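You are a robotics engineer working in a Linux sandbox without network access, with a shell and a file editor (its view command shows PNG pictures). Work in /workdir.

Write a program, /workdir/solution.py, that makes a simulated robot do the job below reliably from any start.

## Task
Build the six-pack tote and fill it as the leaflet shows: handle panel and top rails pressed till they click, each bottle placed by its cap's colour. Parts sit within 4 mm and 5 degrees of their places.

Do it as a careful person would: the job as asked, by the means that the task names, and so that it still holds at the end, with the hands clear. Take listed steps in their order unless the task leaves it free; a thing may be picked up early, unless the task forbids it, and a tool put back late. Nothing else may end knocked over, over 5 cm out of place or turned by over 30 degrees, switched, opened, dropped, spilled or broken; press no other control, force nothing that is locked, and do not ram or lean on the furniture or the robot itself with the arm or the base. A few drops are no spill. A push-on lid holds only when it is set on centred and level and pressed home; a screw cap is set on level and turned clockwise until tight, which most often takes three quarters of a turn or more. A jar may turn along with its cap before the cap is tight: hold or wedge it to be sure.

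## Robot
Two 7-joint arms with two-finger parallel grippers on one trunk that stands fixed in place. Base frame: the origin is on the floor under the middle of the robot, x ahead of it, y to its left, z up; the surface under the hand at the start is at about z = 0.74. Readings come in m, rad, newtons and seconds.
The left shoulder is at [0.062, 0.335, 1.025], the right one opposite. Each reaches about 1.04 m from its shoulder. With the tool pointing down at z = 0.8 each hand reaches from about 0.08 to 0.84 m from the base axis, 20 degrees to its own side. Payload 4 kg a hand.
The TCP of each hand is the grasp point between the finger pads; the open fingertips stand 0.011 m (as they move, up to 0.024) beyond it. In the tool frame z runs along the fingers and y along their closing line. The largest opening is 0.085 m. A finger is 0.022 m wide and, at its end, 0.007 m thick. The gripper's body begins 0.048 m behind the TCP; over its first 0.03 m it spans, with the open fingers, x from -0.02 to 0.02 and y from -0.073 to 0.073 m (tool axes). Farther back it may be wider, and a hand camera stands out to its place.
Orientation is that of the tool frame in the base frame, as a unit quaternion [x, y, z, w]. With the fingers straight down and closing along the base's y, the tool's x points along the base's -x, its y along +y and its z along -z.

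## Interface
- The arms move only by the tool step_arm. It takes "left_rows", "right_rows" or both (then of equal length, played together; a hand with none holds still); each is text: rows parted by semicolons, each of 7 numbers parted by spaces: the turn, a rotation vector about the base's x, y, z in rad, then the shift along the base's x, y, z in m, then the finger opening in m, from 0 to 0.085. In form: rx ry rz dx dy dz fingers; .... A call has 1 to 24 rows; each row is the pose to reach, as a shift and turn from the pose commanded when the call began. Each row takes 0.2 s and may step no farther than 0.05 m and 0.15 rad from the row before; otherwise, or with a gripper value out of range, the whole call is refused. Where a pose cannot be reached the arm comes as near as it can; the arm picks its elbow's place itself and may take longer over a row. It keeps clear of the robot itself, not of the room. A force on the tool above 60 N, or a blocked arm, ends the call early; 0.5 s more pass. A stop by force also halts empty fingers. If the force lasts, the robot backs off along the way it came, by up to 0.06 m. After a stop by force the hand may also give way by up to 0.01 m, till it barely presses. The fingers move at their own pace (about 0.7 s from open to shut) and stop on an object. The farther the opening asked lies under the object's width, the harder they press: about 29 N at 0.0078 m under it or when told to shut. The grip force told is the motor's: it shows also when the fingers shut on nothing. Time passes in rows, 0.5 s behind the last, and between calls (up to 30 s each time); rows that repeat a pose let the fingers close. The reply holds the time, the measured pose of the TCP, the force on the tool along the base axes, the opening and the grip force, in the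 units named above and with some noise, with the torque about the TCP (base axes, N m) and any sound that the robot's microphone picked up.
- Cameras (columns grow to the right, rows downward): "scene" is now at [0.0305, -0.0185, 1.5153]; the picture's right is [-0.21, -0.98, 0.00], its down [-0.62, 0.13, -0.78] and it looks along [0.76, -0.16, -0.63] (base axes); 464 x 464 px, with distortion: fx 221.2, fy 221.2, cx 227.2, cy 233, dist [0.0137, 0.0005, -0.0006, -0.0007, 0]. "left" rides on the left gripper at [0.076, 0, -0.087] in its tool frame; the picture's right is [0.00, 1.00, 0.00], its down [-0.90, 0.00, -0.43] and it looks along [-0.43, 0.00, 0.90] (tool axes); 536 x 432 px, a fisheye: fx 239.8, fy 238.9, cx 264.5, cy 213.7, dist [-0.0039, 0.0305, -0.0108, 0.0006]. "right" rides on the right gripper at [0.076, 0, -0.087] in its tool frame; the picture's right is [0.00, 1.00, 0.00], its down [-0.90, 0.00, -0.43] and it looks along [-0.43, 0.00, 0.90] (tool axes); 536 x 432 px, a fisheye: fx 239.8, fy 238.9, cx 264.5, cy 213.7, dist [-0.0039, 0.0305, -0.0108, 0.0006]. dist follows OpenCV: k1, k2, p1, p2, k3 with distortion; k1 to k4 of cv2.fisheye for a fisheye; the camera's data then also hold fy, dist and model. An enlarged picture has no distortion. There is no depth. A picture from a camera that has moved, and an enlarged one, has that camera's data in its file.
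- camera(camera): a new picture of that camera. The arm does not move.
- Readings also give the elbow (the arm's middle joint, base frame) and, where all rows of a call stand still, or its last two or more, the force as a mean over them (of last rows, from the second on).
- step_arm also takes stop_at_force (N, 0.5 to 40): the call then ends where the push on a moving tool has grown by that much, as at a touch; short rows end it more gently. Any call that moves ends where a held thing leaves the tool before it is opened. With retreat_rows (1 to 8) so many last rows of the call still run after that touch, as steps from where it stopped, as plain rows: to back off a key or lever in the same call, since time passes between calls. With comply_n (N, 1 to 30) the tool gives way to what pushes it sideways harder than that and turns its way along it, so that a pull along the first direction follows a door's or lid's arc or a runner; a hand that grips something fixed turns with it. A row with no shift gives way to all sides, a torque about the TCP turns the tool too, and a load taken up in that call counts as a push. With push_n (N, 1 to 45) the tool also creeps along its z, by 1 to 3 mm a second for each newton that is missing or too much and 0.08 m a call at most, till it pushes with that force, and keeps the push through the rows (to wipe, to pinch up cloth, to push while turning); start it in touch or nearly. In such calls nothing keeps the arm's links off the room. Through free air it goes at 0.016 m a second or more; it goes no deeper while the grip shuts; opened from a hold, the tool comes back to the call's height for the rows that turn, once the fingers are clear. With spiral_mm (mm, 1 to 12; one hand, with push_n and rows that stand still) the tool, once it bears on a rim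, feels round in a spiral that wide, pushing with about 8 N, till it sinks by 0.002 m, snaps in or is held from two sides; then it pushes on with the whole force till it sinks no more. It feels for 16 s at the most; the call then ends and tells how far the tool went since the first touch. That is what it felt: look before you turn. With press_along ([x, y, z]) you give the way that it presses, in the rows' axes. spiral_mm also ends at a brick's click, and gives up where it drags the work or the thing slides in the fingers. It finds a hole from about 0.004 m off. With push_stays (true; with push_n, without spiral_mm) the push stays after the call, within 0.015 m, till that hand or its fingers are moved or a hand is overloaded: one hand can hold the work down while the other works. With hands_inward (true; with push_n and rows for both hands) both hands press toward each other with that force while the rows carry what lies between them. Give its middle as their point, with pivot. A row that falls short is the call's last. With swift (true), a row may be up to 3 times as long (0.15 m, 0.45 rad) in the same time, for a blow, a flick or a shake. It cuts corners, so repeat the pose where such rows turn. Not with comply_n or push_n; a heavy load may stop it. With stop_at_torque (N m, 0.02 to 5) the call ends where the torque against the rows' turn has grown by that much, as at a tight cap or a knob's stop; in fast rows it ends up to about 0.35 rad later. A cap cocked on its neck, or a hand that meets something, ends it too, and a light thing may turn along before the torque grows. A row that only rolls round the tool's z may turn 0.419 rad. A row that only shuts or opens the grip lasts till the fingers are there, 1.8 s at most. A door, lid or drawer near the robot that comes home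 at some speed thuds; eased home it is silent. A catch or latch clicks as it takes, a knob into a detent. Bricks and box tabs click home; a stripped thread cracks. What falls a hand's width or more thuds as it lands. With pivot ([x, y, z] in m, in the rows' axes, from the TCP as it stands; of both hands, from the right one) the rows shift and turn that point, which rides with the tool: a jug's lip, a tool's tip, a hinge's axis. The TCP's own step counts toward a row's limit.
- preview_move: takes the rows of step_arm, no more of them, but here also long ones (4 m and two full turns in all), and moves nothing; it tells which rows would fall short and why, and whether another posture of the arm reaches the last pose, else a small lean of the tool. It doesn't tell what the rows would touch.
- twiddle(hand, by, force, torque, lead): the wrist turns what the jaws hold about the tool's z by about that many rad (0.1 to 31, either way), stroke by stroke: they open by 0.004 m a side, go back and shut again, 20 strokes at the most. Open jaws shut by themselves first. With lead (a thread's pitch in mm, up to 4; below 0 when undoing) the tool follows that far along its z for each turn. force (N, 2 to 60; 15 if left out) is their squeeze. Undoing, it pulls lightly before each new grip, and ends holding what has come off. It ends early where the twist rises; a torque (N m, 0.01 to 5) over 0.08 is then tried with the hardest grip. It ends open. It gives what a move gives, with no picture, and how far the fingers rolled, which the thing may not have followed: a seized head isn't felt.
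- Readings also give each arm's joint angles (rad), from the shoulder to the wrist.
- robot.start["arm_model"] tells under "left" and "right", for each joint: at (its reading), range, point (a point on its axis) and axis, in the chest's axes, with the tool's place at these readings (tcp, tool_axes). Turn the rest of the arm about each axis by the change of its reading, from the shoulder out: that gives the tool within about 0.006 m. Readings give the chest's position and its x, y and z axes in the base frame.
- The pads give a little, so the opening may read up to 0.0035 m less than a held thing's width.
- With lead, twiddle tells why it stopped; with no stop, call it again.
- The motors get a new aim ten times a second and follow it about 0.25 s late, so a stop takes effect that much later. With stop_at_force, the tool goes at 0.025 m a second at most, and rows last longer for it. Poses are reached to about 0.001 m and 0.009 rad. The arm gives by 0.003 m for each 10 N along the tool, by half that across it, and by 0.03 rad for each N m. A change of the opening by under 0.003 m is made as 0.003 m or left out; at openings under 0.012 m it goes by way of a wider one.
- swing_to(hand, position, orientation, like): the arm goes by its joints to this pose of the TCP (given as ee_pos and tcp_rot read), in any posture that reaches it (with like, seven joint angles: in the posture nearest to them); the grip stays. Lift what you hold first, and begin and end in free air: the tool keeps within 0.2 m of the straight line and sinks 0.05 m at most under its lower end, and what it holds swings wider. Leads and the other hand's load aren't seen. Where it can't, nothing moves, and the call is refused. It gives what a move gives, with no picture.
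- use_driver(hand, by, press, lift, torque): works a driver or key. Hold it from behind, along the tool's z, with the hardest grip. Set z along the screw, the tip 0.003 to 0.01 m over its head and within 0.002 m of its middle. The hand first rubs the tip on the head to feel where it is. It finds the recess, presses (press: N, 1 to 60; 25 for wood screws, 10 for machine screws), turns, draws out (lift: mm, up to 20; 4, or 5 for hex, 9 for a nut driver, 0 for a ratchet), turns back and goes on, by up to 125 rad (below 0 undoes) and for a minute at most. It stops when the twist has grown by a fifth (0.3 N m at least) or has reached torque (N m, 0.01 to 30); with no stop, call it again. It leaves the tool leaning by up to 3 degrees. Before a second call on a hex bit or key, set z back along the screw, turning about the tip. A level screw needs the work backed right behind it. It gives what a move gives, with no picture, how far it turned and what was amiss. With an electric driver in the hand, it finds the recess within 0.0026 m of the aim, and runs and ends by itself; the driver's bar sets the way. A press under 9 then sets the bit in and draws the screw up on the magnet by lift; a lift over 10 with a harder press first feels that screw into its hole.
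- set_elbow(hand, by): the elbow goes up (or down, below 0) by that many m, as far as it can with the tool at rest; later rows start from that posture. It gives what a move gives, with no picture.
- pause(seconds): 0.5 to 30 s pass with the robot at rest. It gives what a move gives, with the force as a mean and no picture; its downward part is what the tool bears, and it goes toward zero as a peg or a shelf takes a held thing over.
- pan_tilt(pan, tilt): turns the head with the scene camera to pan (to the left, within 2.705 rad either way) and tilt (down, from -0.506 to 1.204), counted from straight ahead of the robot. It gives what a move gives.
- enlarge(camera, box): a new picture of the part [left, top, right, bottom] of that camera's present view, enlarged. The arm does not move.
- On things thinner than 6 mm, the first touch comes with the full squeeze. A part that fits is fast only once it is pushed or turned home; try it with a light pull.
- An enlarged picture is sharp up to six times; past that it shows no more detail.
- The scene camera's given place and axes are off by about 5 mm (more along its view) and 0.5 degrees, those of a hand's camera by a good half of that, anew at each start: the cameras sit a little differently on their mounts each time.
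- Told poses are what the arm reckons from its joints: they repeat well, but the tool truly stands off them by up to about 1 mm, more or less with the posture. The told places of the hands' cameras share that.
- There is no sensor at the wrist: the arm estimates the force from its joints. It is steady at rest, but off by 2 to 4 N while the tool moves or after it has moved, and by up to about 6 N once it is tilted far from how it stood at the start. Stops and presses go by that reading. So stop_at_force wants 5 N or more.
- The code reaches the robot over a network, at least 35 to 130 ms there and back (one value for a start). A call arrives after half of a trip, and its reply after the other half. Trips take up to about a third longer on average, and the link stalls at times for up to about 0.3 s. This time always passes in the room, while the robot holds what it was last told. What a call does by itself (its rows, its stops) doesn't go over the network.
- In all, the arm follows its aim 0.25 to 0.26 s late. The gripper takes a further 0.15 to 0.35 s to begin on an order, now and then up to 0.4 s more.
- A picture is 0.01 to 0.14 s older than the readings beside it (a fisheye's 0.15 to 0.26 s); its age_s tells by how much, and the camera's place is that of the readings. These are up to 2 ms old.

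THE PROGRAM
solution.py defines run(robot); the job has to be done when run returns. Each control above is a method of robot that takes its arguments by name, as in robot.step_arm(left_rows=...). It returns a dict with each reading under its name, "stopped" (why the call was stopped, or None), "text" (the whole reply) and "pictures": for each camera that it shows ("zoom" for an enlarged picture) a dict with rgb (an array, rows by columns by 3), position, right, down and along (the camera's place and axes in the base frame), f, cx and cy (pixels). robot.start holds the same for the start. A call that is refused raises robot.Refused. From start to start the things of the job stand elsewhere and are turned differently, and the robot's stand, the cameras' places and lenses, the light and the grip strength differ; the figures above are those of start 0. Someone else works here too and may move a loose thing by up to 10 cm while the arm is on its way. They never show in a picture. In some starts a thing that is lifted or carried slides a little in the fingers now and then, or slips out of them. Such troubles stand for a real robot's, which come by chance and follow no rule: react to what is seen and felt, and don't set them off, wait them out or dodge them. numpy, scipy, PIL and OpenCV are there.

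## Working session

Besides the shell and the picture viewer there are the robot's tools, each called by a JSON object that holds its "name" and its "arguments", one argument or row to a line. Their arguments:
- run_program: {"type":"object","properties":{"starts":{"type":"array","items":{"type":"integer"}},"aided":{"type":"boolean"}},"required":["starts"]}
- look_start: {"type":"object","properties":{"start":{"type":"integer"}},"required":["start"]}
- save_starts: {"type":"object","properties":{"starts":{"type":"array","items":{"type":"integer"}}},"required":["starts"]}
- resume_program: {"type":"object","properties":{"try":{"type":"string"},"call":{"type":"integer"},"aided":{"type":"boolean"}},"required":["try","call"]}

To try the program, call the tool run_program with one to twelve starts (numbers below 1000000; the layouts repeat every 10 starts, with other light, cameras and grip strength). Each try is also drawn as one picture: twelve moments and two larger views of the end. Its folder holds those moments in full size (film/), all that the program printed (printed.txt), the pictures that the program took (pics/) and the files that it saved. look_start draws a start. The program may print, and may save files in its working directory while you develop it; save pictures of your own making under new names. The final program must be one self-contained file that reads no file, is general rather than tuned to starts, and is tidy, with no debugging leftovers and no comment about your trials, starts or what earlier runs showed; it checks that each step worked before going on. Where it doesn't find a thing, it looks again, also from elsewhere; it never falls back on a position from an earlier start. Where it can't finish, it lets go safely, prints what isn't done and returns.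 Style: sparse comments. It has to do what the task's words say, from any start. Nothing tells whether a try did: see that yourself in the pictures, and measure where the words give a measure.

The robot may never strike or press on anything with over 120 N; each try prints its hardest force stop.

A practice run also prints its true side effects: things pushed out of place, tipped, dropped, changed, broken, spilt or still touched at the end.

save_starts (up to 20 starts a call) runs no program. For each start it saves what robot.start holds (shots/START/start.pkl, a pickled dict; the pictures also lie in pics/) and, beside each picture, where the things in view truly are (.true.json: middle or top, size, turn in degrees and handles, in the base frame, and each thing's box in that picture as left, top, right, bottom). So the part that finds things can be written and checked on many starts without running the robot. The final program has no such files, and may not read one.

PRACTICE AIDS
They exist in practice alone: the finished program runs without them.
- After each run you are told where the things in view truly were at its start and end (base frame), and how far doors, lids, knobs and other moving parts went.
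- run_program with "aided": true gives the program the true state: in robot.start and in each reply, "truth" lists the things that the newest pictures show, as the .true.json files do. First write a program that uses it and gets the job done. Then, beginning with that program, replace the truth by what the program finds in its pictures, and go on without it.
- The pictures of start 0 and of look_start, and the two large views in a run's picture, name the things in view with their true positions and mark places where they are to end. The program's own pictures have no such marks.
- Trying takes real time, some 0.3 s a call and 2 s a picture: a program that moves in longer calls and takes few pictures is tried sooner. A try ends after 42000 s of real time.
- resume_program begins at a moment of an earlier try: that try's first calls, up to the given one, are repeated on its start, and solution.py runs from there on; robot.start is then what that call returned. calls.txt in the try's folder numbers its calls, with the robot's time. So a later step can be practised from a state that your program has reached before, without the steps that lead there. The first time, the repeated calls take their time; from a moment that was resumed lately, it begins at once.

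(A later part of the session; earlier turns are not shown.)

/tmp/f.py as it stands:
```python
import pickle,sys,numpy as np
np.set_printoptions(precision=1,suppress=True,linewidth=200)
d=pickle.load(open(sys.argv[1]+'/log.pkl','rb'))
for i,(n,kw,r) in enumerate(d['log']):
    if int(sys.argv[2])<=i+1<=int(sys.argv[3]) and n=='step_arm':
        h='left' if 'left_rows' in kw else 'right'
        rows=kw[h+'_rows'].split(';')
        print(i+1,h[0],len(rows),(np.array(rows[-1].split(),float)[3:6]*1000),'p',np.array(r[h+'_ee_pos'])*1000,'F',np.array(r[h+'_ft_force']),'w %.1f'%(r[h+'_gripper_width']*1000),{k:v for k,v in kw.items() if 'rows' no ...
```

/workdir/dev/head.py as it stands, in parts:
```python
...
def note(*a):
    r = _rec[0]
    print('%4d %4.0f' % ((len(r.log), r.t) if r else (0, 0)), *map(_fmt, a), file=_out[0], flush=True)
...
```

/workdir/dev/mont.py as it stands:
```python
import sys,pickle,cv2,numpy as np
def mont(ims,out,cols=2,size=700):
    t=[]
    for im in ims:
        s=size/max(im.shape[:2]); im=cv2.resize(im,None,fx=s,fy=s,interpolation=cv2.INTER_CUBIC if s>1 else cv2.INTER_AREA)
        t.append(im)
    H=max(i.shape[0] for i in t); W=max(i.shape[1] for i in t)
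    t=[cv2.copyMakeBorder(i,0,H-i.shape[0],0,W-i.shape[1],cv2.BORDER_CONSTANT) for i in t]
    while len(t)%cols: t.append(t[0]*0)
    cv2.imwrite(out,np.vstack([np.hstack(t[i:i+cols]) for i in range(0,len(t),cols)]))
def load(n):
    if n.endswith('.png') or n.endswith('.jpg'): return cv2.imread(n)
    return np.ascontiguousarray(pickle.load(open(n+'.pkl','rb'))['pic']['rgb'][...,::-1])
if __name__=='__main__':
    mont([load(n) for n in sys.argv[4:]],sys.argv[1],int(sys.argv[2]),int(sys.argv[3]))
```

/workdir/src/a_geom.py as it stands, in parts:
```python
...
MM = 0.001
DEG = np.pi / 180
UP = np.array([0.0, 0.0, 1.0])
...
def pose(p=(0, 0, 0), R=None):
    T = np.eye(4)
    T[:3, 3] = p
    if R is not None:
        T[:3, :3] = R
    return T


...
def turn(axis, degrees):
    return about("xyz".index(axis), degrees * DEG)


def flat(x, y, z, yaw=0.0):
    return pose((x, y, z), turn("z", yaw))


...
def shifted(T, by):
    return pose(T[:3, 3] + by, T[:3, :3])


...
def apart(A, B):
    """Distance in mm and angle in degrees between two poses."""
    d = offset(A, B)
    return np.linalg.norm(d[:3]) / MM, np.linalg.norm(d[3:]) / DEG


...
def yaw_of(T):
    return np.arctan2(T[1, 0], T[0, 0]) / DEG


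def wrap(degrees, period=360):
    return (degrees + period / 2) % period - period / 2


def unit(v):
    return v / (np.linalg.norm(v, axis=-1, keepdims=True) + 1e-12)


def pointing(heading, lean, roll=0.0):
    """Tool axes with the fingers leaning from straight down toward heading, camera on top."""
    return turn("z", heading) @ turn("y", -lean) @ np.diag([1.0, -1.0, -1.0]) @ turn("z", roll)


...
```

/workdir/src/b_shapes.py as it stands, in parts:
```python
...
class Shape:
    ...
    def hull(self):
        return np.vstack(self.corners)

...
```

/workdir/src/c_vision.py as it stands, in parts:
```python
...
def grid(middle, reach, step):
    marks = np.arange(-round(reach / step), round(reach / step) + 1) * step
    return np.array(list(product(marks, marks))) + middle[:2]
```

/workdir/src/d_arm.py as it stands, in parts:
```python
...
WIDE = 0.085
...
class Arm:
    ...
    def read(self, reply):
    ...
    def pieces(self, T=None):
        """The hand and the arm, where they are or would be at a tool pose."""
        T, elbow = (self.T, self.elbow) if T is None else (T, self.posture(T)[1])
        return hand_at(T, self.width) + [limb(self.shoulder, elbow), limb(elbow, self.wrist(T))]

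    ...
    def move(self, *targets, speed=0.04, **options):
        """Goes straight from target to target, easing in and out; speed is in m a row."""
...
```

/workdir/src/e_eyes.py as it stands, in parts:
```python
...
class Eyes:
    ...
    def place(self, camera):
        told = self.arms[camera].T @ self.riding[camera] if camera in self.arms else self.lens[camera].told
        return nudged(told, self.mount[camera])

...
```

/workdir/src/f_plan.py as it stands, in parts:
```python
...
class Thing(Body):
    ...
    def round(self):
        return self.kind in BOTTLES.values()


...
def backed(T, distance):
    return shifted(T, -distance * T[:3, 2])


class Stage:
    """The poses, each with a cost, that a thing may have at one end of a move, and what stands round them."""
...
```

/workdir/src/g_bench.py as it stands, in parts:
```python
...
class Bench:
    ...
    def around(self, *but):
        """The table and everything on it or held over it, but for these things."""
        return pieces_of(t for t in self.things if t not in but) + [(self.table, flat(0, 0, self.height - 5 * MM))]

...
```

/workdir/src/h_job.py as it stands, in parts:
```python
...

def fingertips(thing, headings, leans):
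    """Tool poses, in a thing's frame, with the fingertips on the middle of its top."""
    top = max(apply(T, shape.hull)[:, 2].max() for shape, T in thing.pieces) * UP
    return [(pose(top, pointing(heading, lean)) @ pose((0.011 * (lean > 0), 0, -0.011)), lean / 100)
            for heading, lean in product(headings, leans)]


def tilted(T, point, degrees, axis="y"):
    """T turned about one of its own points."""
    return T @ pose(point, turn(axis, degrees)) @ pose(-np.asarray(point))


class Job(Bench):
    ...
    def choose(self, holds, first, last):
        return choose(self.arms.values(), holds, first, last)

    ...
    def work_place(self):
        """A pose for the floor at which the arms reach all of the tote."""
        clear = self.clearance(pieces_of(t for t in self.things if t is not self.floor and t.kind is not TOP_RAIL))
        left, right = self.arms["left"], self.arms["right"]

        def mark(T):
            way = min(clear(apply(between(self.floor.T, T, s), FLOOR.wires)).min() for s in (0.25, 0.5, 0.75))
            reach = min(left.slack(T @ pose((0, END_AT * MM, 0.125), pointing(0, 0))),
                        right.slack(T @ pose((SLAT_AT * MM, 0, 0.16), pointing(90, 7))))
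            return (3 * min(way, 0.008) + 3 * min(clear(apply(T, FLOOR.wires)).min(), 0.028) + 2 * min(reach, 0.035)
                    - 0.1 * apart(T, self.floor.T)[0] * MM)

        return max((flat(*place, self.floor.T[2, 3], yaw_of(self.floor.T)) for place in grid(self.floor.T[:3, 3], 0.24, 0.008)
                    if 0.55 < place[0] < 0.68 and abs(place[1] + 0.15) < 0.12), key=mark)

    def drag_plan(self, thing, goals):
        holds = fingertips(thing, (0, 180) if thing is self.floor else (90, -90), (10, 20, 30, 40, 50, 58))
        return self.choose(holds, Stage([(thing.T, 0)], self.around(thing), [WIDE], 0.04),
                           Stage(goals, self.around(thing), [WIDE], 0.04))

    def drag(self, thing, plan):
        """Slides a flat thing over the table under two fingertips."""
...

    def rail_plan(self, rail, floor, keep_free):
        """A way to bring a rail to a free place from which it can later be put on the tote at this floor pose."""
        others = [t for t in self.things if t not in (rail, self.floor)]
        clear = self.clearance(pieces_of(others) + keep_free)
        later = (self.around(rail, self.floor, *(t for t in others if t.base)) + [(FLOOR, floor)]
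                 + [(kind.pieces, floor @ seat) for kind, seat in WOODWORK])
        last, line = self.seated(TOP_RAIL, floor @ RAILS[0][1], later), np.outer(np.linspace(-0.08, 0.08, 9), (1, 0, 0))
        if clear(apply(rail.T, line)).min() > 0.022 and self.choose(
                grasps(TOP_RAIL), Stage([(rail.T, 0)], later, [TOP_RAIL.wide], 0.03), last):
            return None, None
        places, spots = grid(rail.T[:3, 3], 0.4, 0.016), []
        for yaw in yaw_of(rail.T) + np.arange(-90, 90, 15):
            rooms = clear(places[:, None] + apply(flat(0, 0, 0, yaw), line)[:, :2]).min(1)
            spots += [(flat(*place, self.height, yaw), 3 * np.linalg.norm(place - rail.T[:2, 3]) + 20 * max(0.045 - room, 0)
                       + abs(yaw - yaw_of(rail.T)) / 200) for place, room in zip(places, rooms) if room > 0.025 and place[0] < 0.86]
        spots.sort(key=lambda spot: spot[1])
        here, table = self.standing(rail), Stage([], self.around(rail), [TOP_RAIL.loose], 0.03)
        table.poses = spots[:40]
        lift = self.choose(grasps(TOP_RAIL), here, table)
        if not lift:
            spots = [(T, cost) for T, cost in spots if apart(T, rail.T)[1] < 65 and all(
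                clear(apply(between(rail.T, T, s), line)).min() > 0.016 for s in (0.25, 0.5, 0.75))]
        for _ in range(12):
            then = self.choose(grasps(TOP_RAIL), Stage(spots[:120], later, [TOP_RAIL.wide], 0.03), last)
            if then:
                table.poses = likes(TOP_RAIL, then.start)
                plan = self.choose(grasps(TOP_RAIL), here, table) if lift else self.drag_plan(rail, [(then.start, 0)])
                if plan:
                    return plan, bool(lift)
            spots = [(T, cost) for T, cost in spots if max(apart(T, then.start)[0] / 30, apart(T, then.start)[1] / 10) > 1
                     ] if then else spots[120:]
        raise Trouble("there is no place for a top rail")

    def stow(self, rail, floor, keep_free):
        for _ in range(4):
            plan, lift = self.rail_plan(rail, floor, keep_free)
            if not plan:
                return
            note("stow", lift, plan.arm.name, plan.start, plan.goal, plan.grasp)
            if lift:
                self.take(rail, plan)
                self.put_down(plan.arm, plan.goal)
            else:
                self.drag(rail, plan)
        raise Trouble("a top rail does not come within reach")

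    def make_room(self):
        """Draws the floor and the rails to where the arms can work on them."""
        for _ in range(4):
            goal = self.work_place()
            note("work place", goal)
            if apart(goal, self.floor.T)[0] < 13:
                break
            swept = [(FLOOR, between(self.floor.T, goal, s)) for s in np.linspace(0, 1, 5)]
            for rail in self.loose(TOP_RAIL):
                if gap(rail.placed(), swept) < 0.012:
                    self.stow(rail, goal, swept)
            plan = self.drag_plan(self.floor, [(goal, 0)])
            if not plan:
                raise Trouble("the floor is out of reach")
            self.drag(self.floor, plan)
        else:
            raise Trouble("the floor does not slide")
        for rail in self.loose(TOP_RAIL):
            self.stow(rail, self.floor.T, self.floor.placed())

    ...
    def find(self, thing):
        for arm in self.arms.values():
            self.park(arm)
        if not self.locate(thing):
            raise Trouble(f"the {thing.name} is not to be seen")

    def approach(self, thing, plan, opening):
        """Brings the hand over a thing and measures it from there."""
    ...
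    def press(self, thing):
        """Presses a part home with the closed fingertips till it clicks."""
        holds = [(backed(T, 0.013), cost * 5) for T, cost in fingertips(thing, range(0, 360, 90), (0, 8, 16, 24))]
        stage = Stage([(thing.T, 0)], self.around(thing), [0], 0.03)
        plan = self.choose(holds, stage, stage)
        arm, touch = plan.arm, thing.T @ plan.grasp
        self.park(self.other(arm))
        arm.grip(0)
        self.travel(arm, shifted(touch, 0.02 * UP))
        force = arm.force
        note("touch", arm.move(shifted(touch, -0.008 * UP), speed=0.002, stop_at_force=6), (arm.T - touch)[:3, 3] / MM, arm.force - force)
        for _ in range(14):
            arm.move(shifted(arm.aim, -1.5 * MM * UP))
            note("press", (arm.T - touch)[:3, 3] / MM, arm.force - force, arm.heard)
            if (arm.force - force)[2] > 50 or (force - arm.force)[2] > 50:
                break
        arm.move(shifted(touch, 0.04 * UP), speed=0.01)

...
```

View /tmp/m.png

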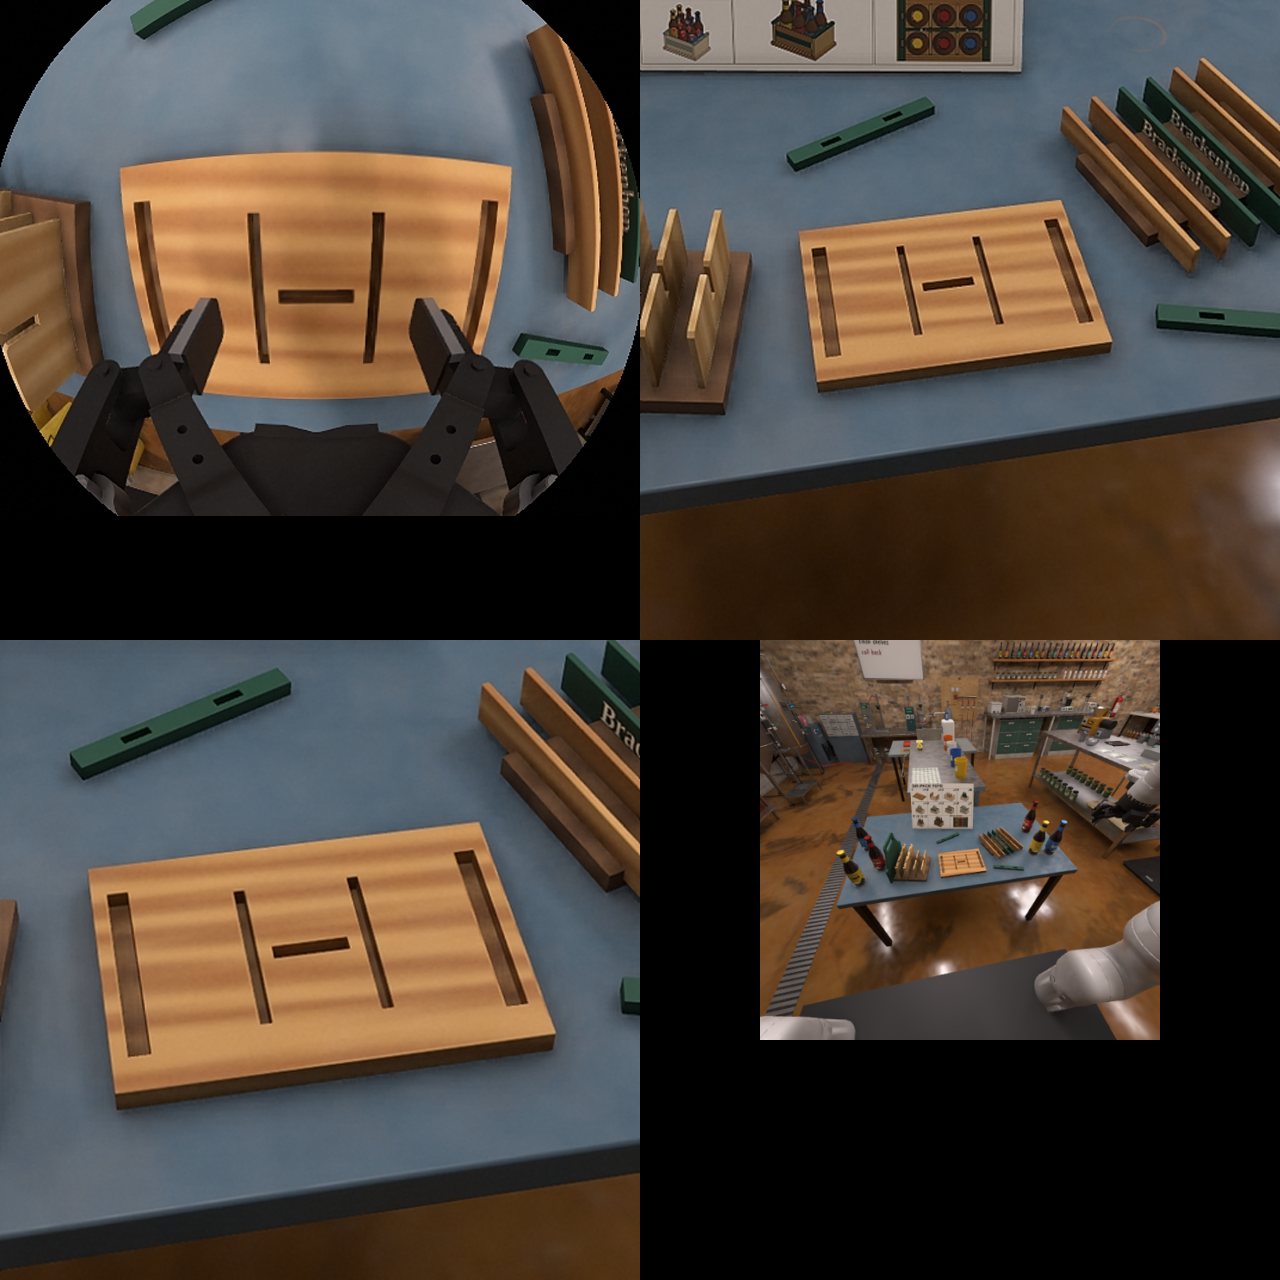

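```bash
cd /workdir; cat /tmp/t2.py; cat /tmp/t1.py; cat dev/off.py
```

```text
exec(open('/workdir/dev/top.py').read())
import sys
ims=[]
for i in map(int,sys.argv[2:]):
    b=world(f'runs/011_start{i}',Job); t0=time.time(); goal=b.work_place(); print('layout',i,_fmt(b.floor.T),_fmt(goal),'%.1fs'%(time.time()-t0))
    swept=[(FLOOR,between(b.floor.T,goal,s)) for s in np.linspace(0,1,5)]
    def stow(rail,keep):
        for k in range(3):
            t0=time.time()
            try: p,lift=b.rail_plan(rail,goal,keep)
            except Trouble as e: print('  TROUBLE',e); return
            if not p: return
            print('  ',lift,p.arm.name,_fmt(p.start),_fmt(p.goal),_fmt(p.grasp),'%.1fs'%(time.time()-t0)); rail.T=p.goal
    for r in b.loose(TOP_RAIL):
        if gap(r.placed(),swept)<.012: stow(r,swept)
    p=b.drag_plan(b.floor,[(goal,0)]); print('  floor',p and (p.arm.name,_fmt(p.grasp))); b.floor.T=goal
    for r in b.loose(TOP_RAIL): stow(r,b.floor.placed())
    im=top(pieces_of(b.things),b.rim,420); cv2.putText(im,str(i),(30,30),0,1,0); ims.append(im)
mont(ims,sys.argv[1],3,630)
exec(open('/workdir/dev/top.py').read())
import sys
def seats():
    S=[(END_PANEL,flat(0,.108,0,180)),(END_PANEL,flat(0,-.108,0,0))]
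    S+=[(CROSS_DIVIDER,flat(0,y,0,0)) for y in(-.035,.035)]+[(HANDLE_PANEL,flat(0,0,0,90))]
    S+=[(k,flat(x,0,z,90)) for k,z in((PLAIN,0),(NAMED,.032),(PLAIN,.064)) for x in(.071,-.071)]
    S+=[(TOP_RAIL,flat(0,y,.098,0)) for y in(.108,-.108)]
    S+=[(BOTTLES[c],flat(x,y,0)) for x in(.036,-.036) for c,y in zip(('red','yellow','blue'),(0,.07,-.07))]
    return S
def desc(T): return '(%.0f %.0f %.0f h%.0f l%.0f)'%(*(T[:3,3]/MM),np.arctan2(T[0,1],-T[1,1])/DEG,np.arccos(-T[2,2])/DEG)
for i in map(int,sys.argv[1:]):
    b=world(f'runs/011_start{i}'); b.floor.T=flat(.62,b.floor.T[1,3],b.floor.T[2,3],yaw_of(b.floor.T)); print('layout',i,show(b.floor.T))
    rails=[t for t in b.things if t.kind is TOP_RAIL]; rails[0].T=flat(.53,.1,.74,90); rails[1].T=flat(.82,-.2,.74,40)
    for kind,seat in seats():
        t0=time.time(); best=None; l=None
        for t in b.things:
            if t.kind is kind and t.base is not b.floor:
                yaws=range(0,360,15) if t.round else (0,) if kind is END_PANEL else (0,180)
                f=Stage([(t.T,0)],b.around(t),[kind.wide,kind.thickness],.02); l=l or Stage([(b.floor.T@seat@flat(0,0,0,y),0) for y in yaws],b.around(),[kind.loose,kind.thickness],kind.entry+.025)
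                p=choose(b.arms.values(),grasps(kind),f,l)
                if p and (not best or p.cost<best[0].cost): best=p,t,f,l
        if not best: print(kind.name,'NONE %.1fs'%(time.time()-t0)); t=next(t for t in b.things if t.kind is kind and t.base is not b.floor); t.T=b.floor.T@seat; t.base=b.floor; continue
        p,t,f,l=best
        print('%-12s %s c%.2f g%s %s>%s room %.1f %.1f slack %.0f %.0f %.1fs'%(kind.name[:12],p.arm.name[0],p.cost,(p.grasp[[0,2],3]/MM-(0,kind.top/MM)).round(),desc(p.start@p.grasp),desc(p.goal@p.grasp),f.room(p.start,p.grasp)/MM,l.room(p.goal,p.grasp)/MM,p.arm.slack(p.start@p.grasp)/MM,p.arm.slack(shifted(p.goal@p.grasp,l.rise*UP))/MM,time.time()-t0))
        t.T=p.goal; t.base=b.floor
import pickle,glob,time
for f in sorted(glob.glob('/workdir/src/[a-y]_*.py')): exec(compile(open(f).read(),f,'exec'))
exec(open('/workdir/dev/mont.py').read().split("if __name__")[0])
np.set_printoptions(precision=3,suppress=True,linewidth=200)
def L(n): return pickle.load(open(n+'.pkl','rb'))
def tool(d,h): return pose(d['state'][h+'_ee_pos'],Rotation.from_quat(d['state'][h+'_tcp_rot']).as_matrix())
def V(n,mount=np.zeros(6)):
    d=L(n); bl=[(gripper_shape(int(1000*d["state"][h+"_gripper_width"])),tool(d,h)) for h in HANDS]
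    v=View(d['pic'],d['cam'],mount,blockers=bl); v.d=d; return v
def draw(view,bodies,others=(),s=2,gain=1.2):
    im=cv2.resize(np.clip(view.picture['rgb'][...,::-1]*gain,0,255).astype(np.uint8),None,fx=s,fy=s,interpolation=cv2.INTER_CUBIC)
    obs=[p for b in bodies for p in b.placed()]+list(others)
    for b in bodies:
        e=Edges(b,view,obs,1.5,7)
        if not e.count: continue
        ok=((np.abs(e.steps)<1.5*np.hypot(.6,.3*e.scale)[:,None])*e.strength).max(1)>.25
        for p,o in zip(e.pixels,ok): cv2.circle(im,tuple(np.round(((p+.5)*s-.5)*8).astype(int)),10,(0,255,0) if o else (0,0,255),-1,cv2.LINE_AA,3)
    return im
def residuals(views,body,others=(),minn=3):
    """per model edge: mean outward residual in mm"""
    for shape,T in body.placed():
        E=np.array(shape.edges); out={}
        for v in views:
            e=Edges(body,v,body.placed()+list(others),1.5,4)
            if not e.count: continue
            P=apply(inv(T),e.points)
            w=e.strength*np.exp(-.5*(e.steps/(1.0*e.scale[:,None]))**2); k=w.argmax(1); r=e.steps[np.arange(e.count),k]/e.scale; ok=w.max(1)>.25
            for i,(a,b,n1,n2) in enumerate(E):
                t=np.clip((P-a)@(b-a)/np.sum((b-a)**2),0,1); on=(np.linalg.norm(a+t[:,None]*(b-a)-P,axis=1)<1e-5)&ok
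                if on.sum()>=minn: out.setdefault(i,[]).append('%+.2f(%d)'%(np.median(r[on]),on.sum()))
        for i in sorted(out): print(np.round(E[i,0]/MM,1),np.round(E[i,1]/MM,1),' '.join(out[i]))
def show(T): return '[%.1f %.1f %.1f] rpy %s'%(*(T[:3,3]/MM),np.round(Rotation.from_matrix(T[:3,:3]).as_euler('xyz',degrees=True),2))
```

```bash
cd /workdir; python3 - <<'E'
p='src/h_job.py'; s=open(p).read()
a=s.index('def fingertips'); b=s.index('def tilted')
s=s[:a]+'''def pushed_side(A, B):
    """The side, as a heading in its own frame, from which two fingers push a thing from A to B; None if they cannot."""
    step = (A - B)[:2, 3]
    against = math.atan2(step[1], step[0]) / DEG
    side = 90 * round((against - yaw_of(A)) / 90) % 360
    steady = np.linalg.norm(step) > 0.08 * abs(wrap(yaw_of(A) - yaw_of(B))) * DEG
    return side if steady and all(abs(wrap(against - yaw_of(T) - side)) < 22 for T in (A, B)) else None


def behind(shape, side):
    """Tool poses, in a flat thing's frame, with the open fingertips just over the table at one of its sides."""
    out, found = turn("z", side)[:, 0], []
    for lean, roll in product((0, 10, 20, 30, 40, 50), (0, 180)):
        corner = out * ((shape.hull @ out).max() + (np.ptp(shape.hull[:, 2]) - 3 * MM) * np.tan(lean * DEG) + 5 * MM)
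        corner[2] = shape.hull[:, 2].min() + 3 * MM
        found.append((pose(corner, pointing(side, lean)) @ pose((0.011, 0, -0.011), turn("z", roll)), lean / 100))
    return found


'''+s[b:]
s=s.replace('''        return max((flat(*place, self.floor.T[2, 3], yaw_of(self.floor.T)) for place in grid(self.floor.T[:3, 3], 0.24, 0.008)
                    if 0.55 < place[0] < 0.68 and abs(place[1] + 0.15) < 0.12), key=mark)
''','''        places = [flat(*place, self.floor.T[2, 3], yaw_of(self.floor.T)) for place in grid(self.floor.T[:3, 3], 0.24, 0.008)
                  if 0.55 < place[0] < 0.72 and abs(place[1] + 0.15) < 0.2]
        return max([self.floor.T] + [T for T in places if pushed_side(self.floor.T, T) is not None], key=mark)
''')
a=s.index('    def drag_plan'); b=s.index('    def rail_plan')
s=s[:a]+'''    def push_plan(self, thing, goal):
        return self.choose(behind(thing.pieces[0][0], pushed_side(thing.T, goal)), Stage([(thing.T, 0)], self.around(), [WIDE], 0.04),
                           Stage([(goal, 0)], self.around(thing), [WIDE], 0.04))

    def push(self, thing, plan):
        """Slides a flat thing over the table with two fingers behind it."""
        arm = plan.arm
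        self.approach(thing, plan, WIDE)
        T = thing.T @ plan.grasp
        arm.move(shifted(T, 0.025 * UP))
        stopped = arm.move(T, speed=0.004, stop_at_force=6) or arm.move(
            plan.goal @ pose(-5 * MM * unit(plan.grasp[:3, 3] * (1, 1, 0))) @ plan.grasp, speed=0.005, stop_at_force=12)
        arm.move(shifted(arm.aim, 0.045 * UP), speed=0.015)
        thing.T = thing.T if stopped else plan.goal
        self.find(thing)
        note("pushed", thing.name, plan.goal, thing.T)

'''+s[b:]
s=s.replace('''if apart(T, rail.T)[1] < 65 and all(''','''if pushed_side(rail.T, T) in (90, 270) and all(''')
s=s.replace('self.drag_plan(rail, [(then.start, 0)])','self.push_plan(rail, then.start)').replace('self.drag(rail','self.push(rail').replace('self.drag_plan(self.floor, [(goal, 0)])','self.push_plan(self.floor, goal)').replace('self.drag(self.floor','self.push(self.floor')
s=s.replace('''        holds = [(backed(T, 0.013), cost * 5) for T, cost in fingertips(thing, range(0, 360, 90), (0, 8, 16, 24))]
''','''        holds = [(pose(thing.kind.top * UP, pointing(heading, lean)) @ pose((0.011 * (lean > 0), 0, -0.024)), lean / 20)
                 for heading, lean in product(range(0, 360, 90), (0, 8, 16, 24))]
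''')
s=s.replace("np.arange(-90, 90, 15):","np.arange(-90, 90, 10):")
open(p,'w').write(s)
E
sed -i 's/b.drag_plan(b.floor,\[(goal,0)\])/b.push_plan(b.floor,goal)/' /tmp/t2.py; cp /tmp/t1.py /tmp/t2.py /tmp/f.py dev/; python3 dev/t2.py /tmp/m.png 0 1 2 3 4 5 6 7 8 9 2>&1 | cut -c1-170
```

```text
layout 0 [704.4 -184.6 755.8|-0.02 -0.00 -2.97] [616.4 -168.6 755.8|0.00 0.00 -2.97] 0.2s
   True right [549.3 -171.1 739.7|-0.00 -0.00 63.46] [565.3 -427.1 739.7|0.00 0.00 73.46] [0.0 0.0 26.0|180.00 0.00 0.00] 1.5s
  floor ('right', '[100.3 0.0 1.1|180.00 -20.00 0.00]')
layout 1 [719.1 -163.8 755.7|0.02 -0.02 4.66] [623.1 -155.8 755.7|0.00 0.00 4.66] 0.2s
   True left [570.0 -95.3 739.6|-0.03 -0.00 -89.07] [538.0 80.7 739.7|0.00 0.00 -89.07] [8.0 0.0 26.0|180.00 0.00 0.00] 1.0s
  floor ('right', '[100.3 0.0 1.1|180.00 -20.00 0.00]')
   False right [862.2 -160.6 739.6|0.03 -0.00 77.39] [798.2 -144.6 739.7|0.00 0.00 57.39] [-0.0 -23.9 18.5|-180.00 -40.00 -90.00] 1.0s
layout 2 [709.9 -131.2 755.5|-0.01 0.03 -5.48] [621.9 -115.2 755.5|0.00 0.00 -5.48] 0.2s
   True right [536.5 -170.2 739.6|0.00 0.00 -84.88] [536.5 -362.2 739.6|0.00 0.00 95.12] [0.0 0.0 26.0|180.00 0.00 180.00] 1.3s
  floor ('right', '[100.3 0.0 1.1|180.00 -20.00 0.00]')
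layout 3 [719.8 -150.4 756.1|0.03 -0.01 -0.09] [623.8 -134.4 756.1|0.00 0.00 -0.09] 0.2s
   True right [569.6 -140.4 740.3|0.00 -0.00 74.72] [569.6 -396.4 740.3|0.00 0.00 74.72] [0.0 0.0 26.0|180.00 0.00 0.00] 1.6s
  floor ('right', '[100.3 0.0 1.1|180.00 -20.00 0.00]')
layout 4 [740.3 -193.5 755.8|-0.00 -0.01 -4.48] [604.3 -185.5 755.8|0.00 0.00 -4.48] 0.1s
   True right [573.4 -209.4 739.8|0.01 -0.00 67.09] [541.4 -433.4 739.8|0.00 0.00 -92.91] [0.0 0.0 26.0|180.00 0.00 0.00] 1.1s
  floor ('right', '[100.3 0.0 1.1|180.00 -20.00 0.00]')
   False right [912.5 -210.5 739.9|0.01 -0.00 63.38] [768.5 -194.5 739.8|0.00 0.00 63.38] [-0.0 -24.4 18.5|-180.00 -50.00 -90.00] 1.0s
layout 5 [711.8 -169.1 755.8|0.00 -0.00 -0.68] [615.8 -145.1 755.8|0.00 0.00 -0.68] 0.2s
   True left [563.3 -72.6 739.8|0.00 -0.00 74.90] [547.3 103.4 739.8|0.00 0.00 84.90] [0.0 0.0 26.0|180.00 0.00 180.00] 1.6s
  floor ('right', '[100.3 0.0 1.1|180.00 -20.00 0.00]')
   True right [891.1 -226.8 739.8|0.01 -0.00 58.63] [827.1 -226.8 739.8|0.00 0.00 38.63] [-48.0 0.0 25.9|180.00 -50.00 0.00] 1.0s
layout 6 [733.0 -151.4 756.3|0.00 0.03 -0.10] [613.0 -151.4 756.3|0.00 0.00 -0.10] 0.2s
   True right [568.2 -326.2 740.3|0.00 0.01 -81.03] [552.2 -406.2 740.4|0.00 0.00 -81.03] [0.0 0.0 26.0|180.00 0.00 0.00] 1.3s
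  floor ('right', '[100.3 0.0 1.1|180.00 -20.00 0.00]')
  TROUBLE there is no place for a top rail
layout 7 [747.6 -149.2 755.7|-0.01 -0.03 -5.17] [611.6 -149.2 755.7|0.00 0.00 -5.17] 0.1s
   True right [603.8 -206.2 739.4|-0.03 0.00 -82.81] [571.8 -398.2 739.6|0.00 0.00 97.19] [0.0 0.0 26.0|180.00 0.00 180.00] 1.6s
  floor ('right', '[100.3 0.0 1.1|180.00 -20.00 0.00]')
  TROUBLE there is no place for a top rail
layout 8 [732.2 -170.3 755.5|-0.00 -0.01 1.14] [612.2 -154.3 755.5|0.00 0.00 1.14] 0.2s
   True right [584.1 -194.3 739.5|0.01 -0.00 74.23] [552.1 77.7 739.6|0.00 0.00 74.23] [-48.0 0.0 26.0|180.00 0.00 0.00] 1.5s
  floor ('right', '[100.3 0.0 1.1|180.00 -20.00 0.00]')
   False right [884.2 -225.1 739.5|0.01 -0.00 82.77] [820.2 -193.1 739.6|0.00 0.00 42.77] [-0.0 -23.9 18.5|-180.00 -40.00 -90.00] 1.0s
layout 9 [696.9 -142.8 756.3|-0.02 0.01 -0.40] [624.9 -126.8 756.3|0.00 0.00 -0.40] 0.2s
   True right [550.7 -157.7 740.3|-0.02 0.01 -72.77] [534.7 -365.7 740.4|0.00 0.00 97.23] [0.0 0.0 26.0|180.00 0.00 180.00] 1.2s
  floor ('right', '[100.3 0.0 1.1|180.00 -20.00 0.00]')
   True right [885.8 -170.1 740.4|0.02 0.00 61.98] [821.8 -170.1 740.4|0.00 0.00 41.98] [-48.0 0.0 25.9|180.00 -50.00 0.00] 1.0s
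```

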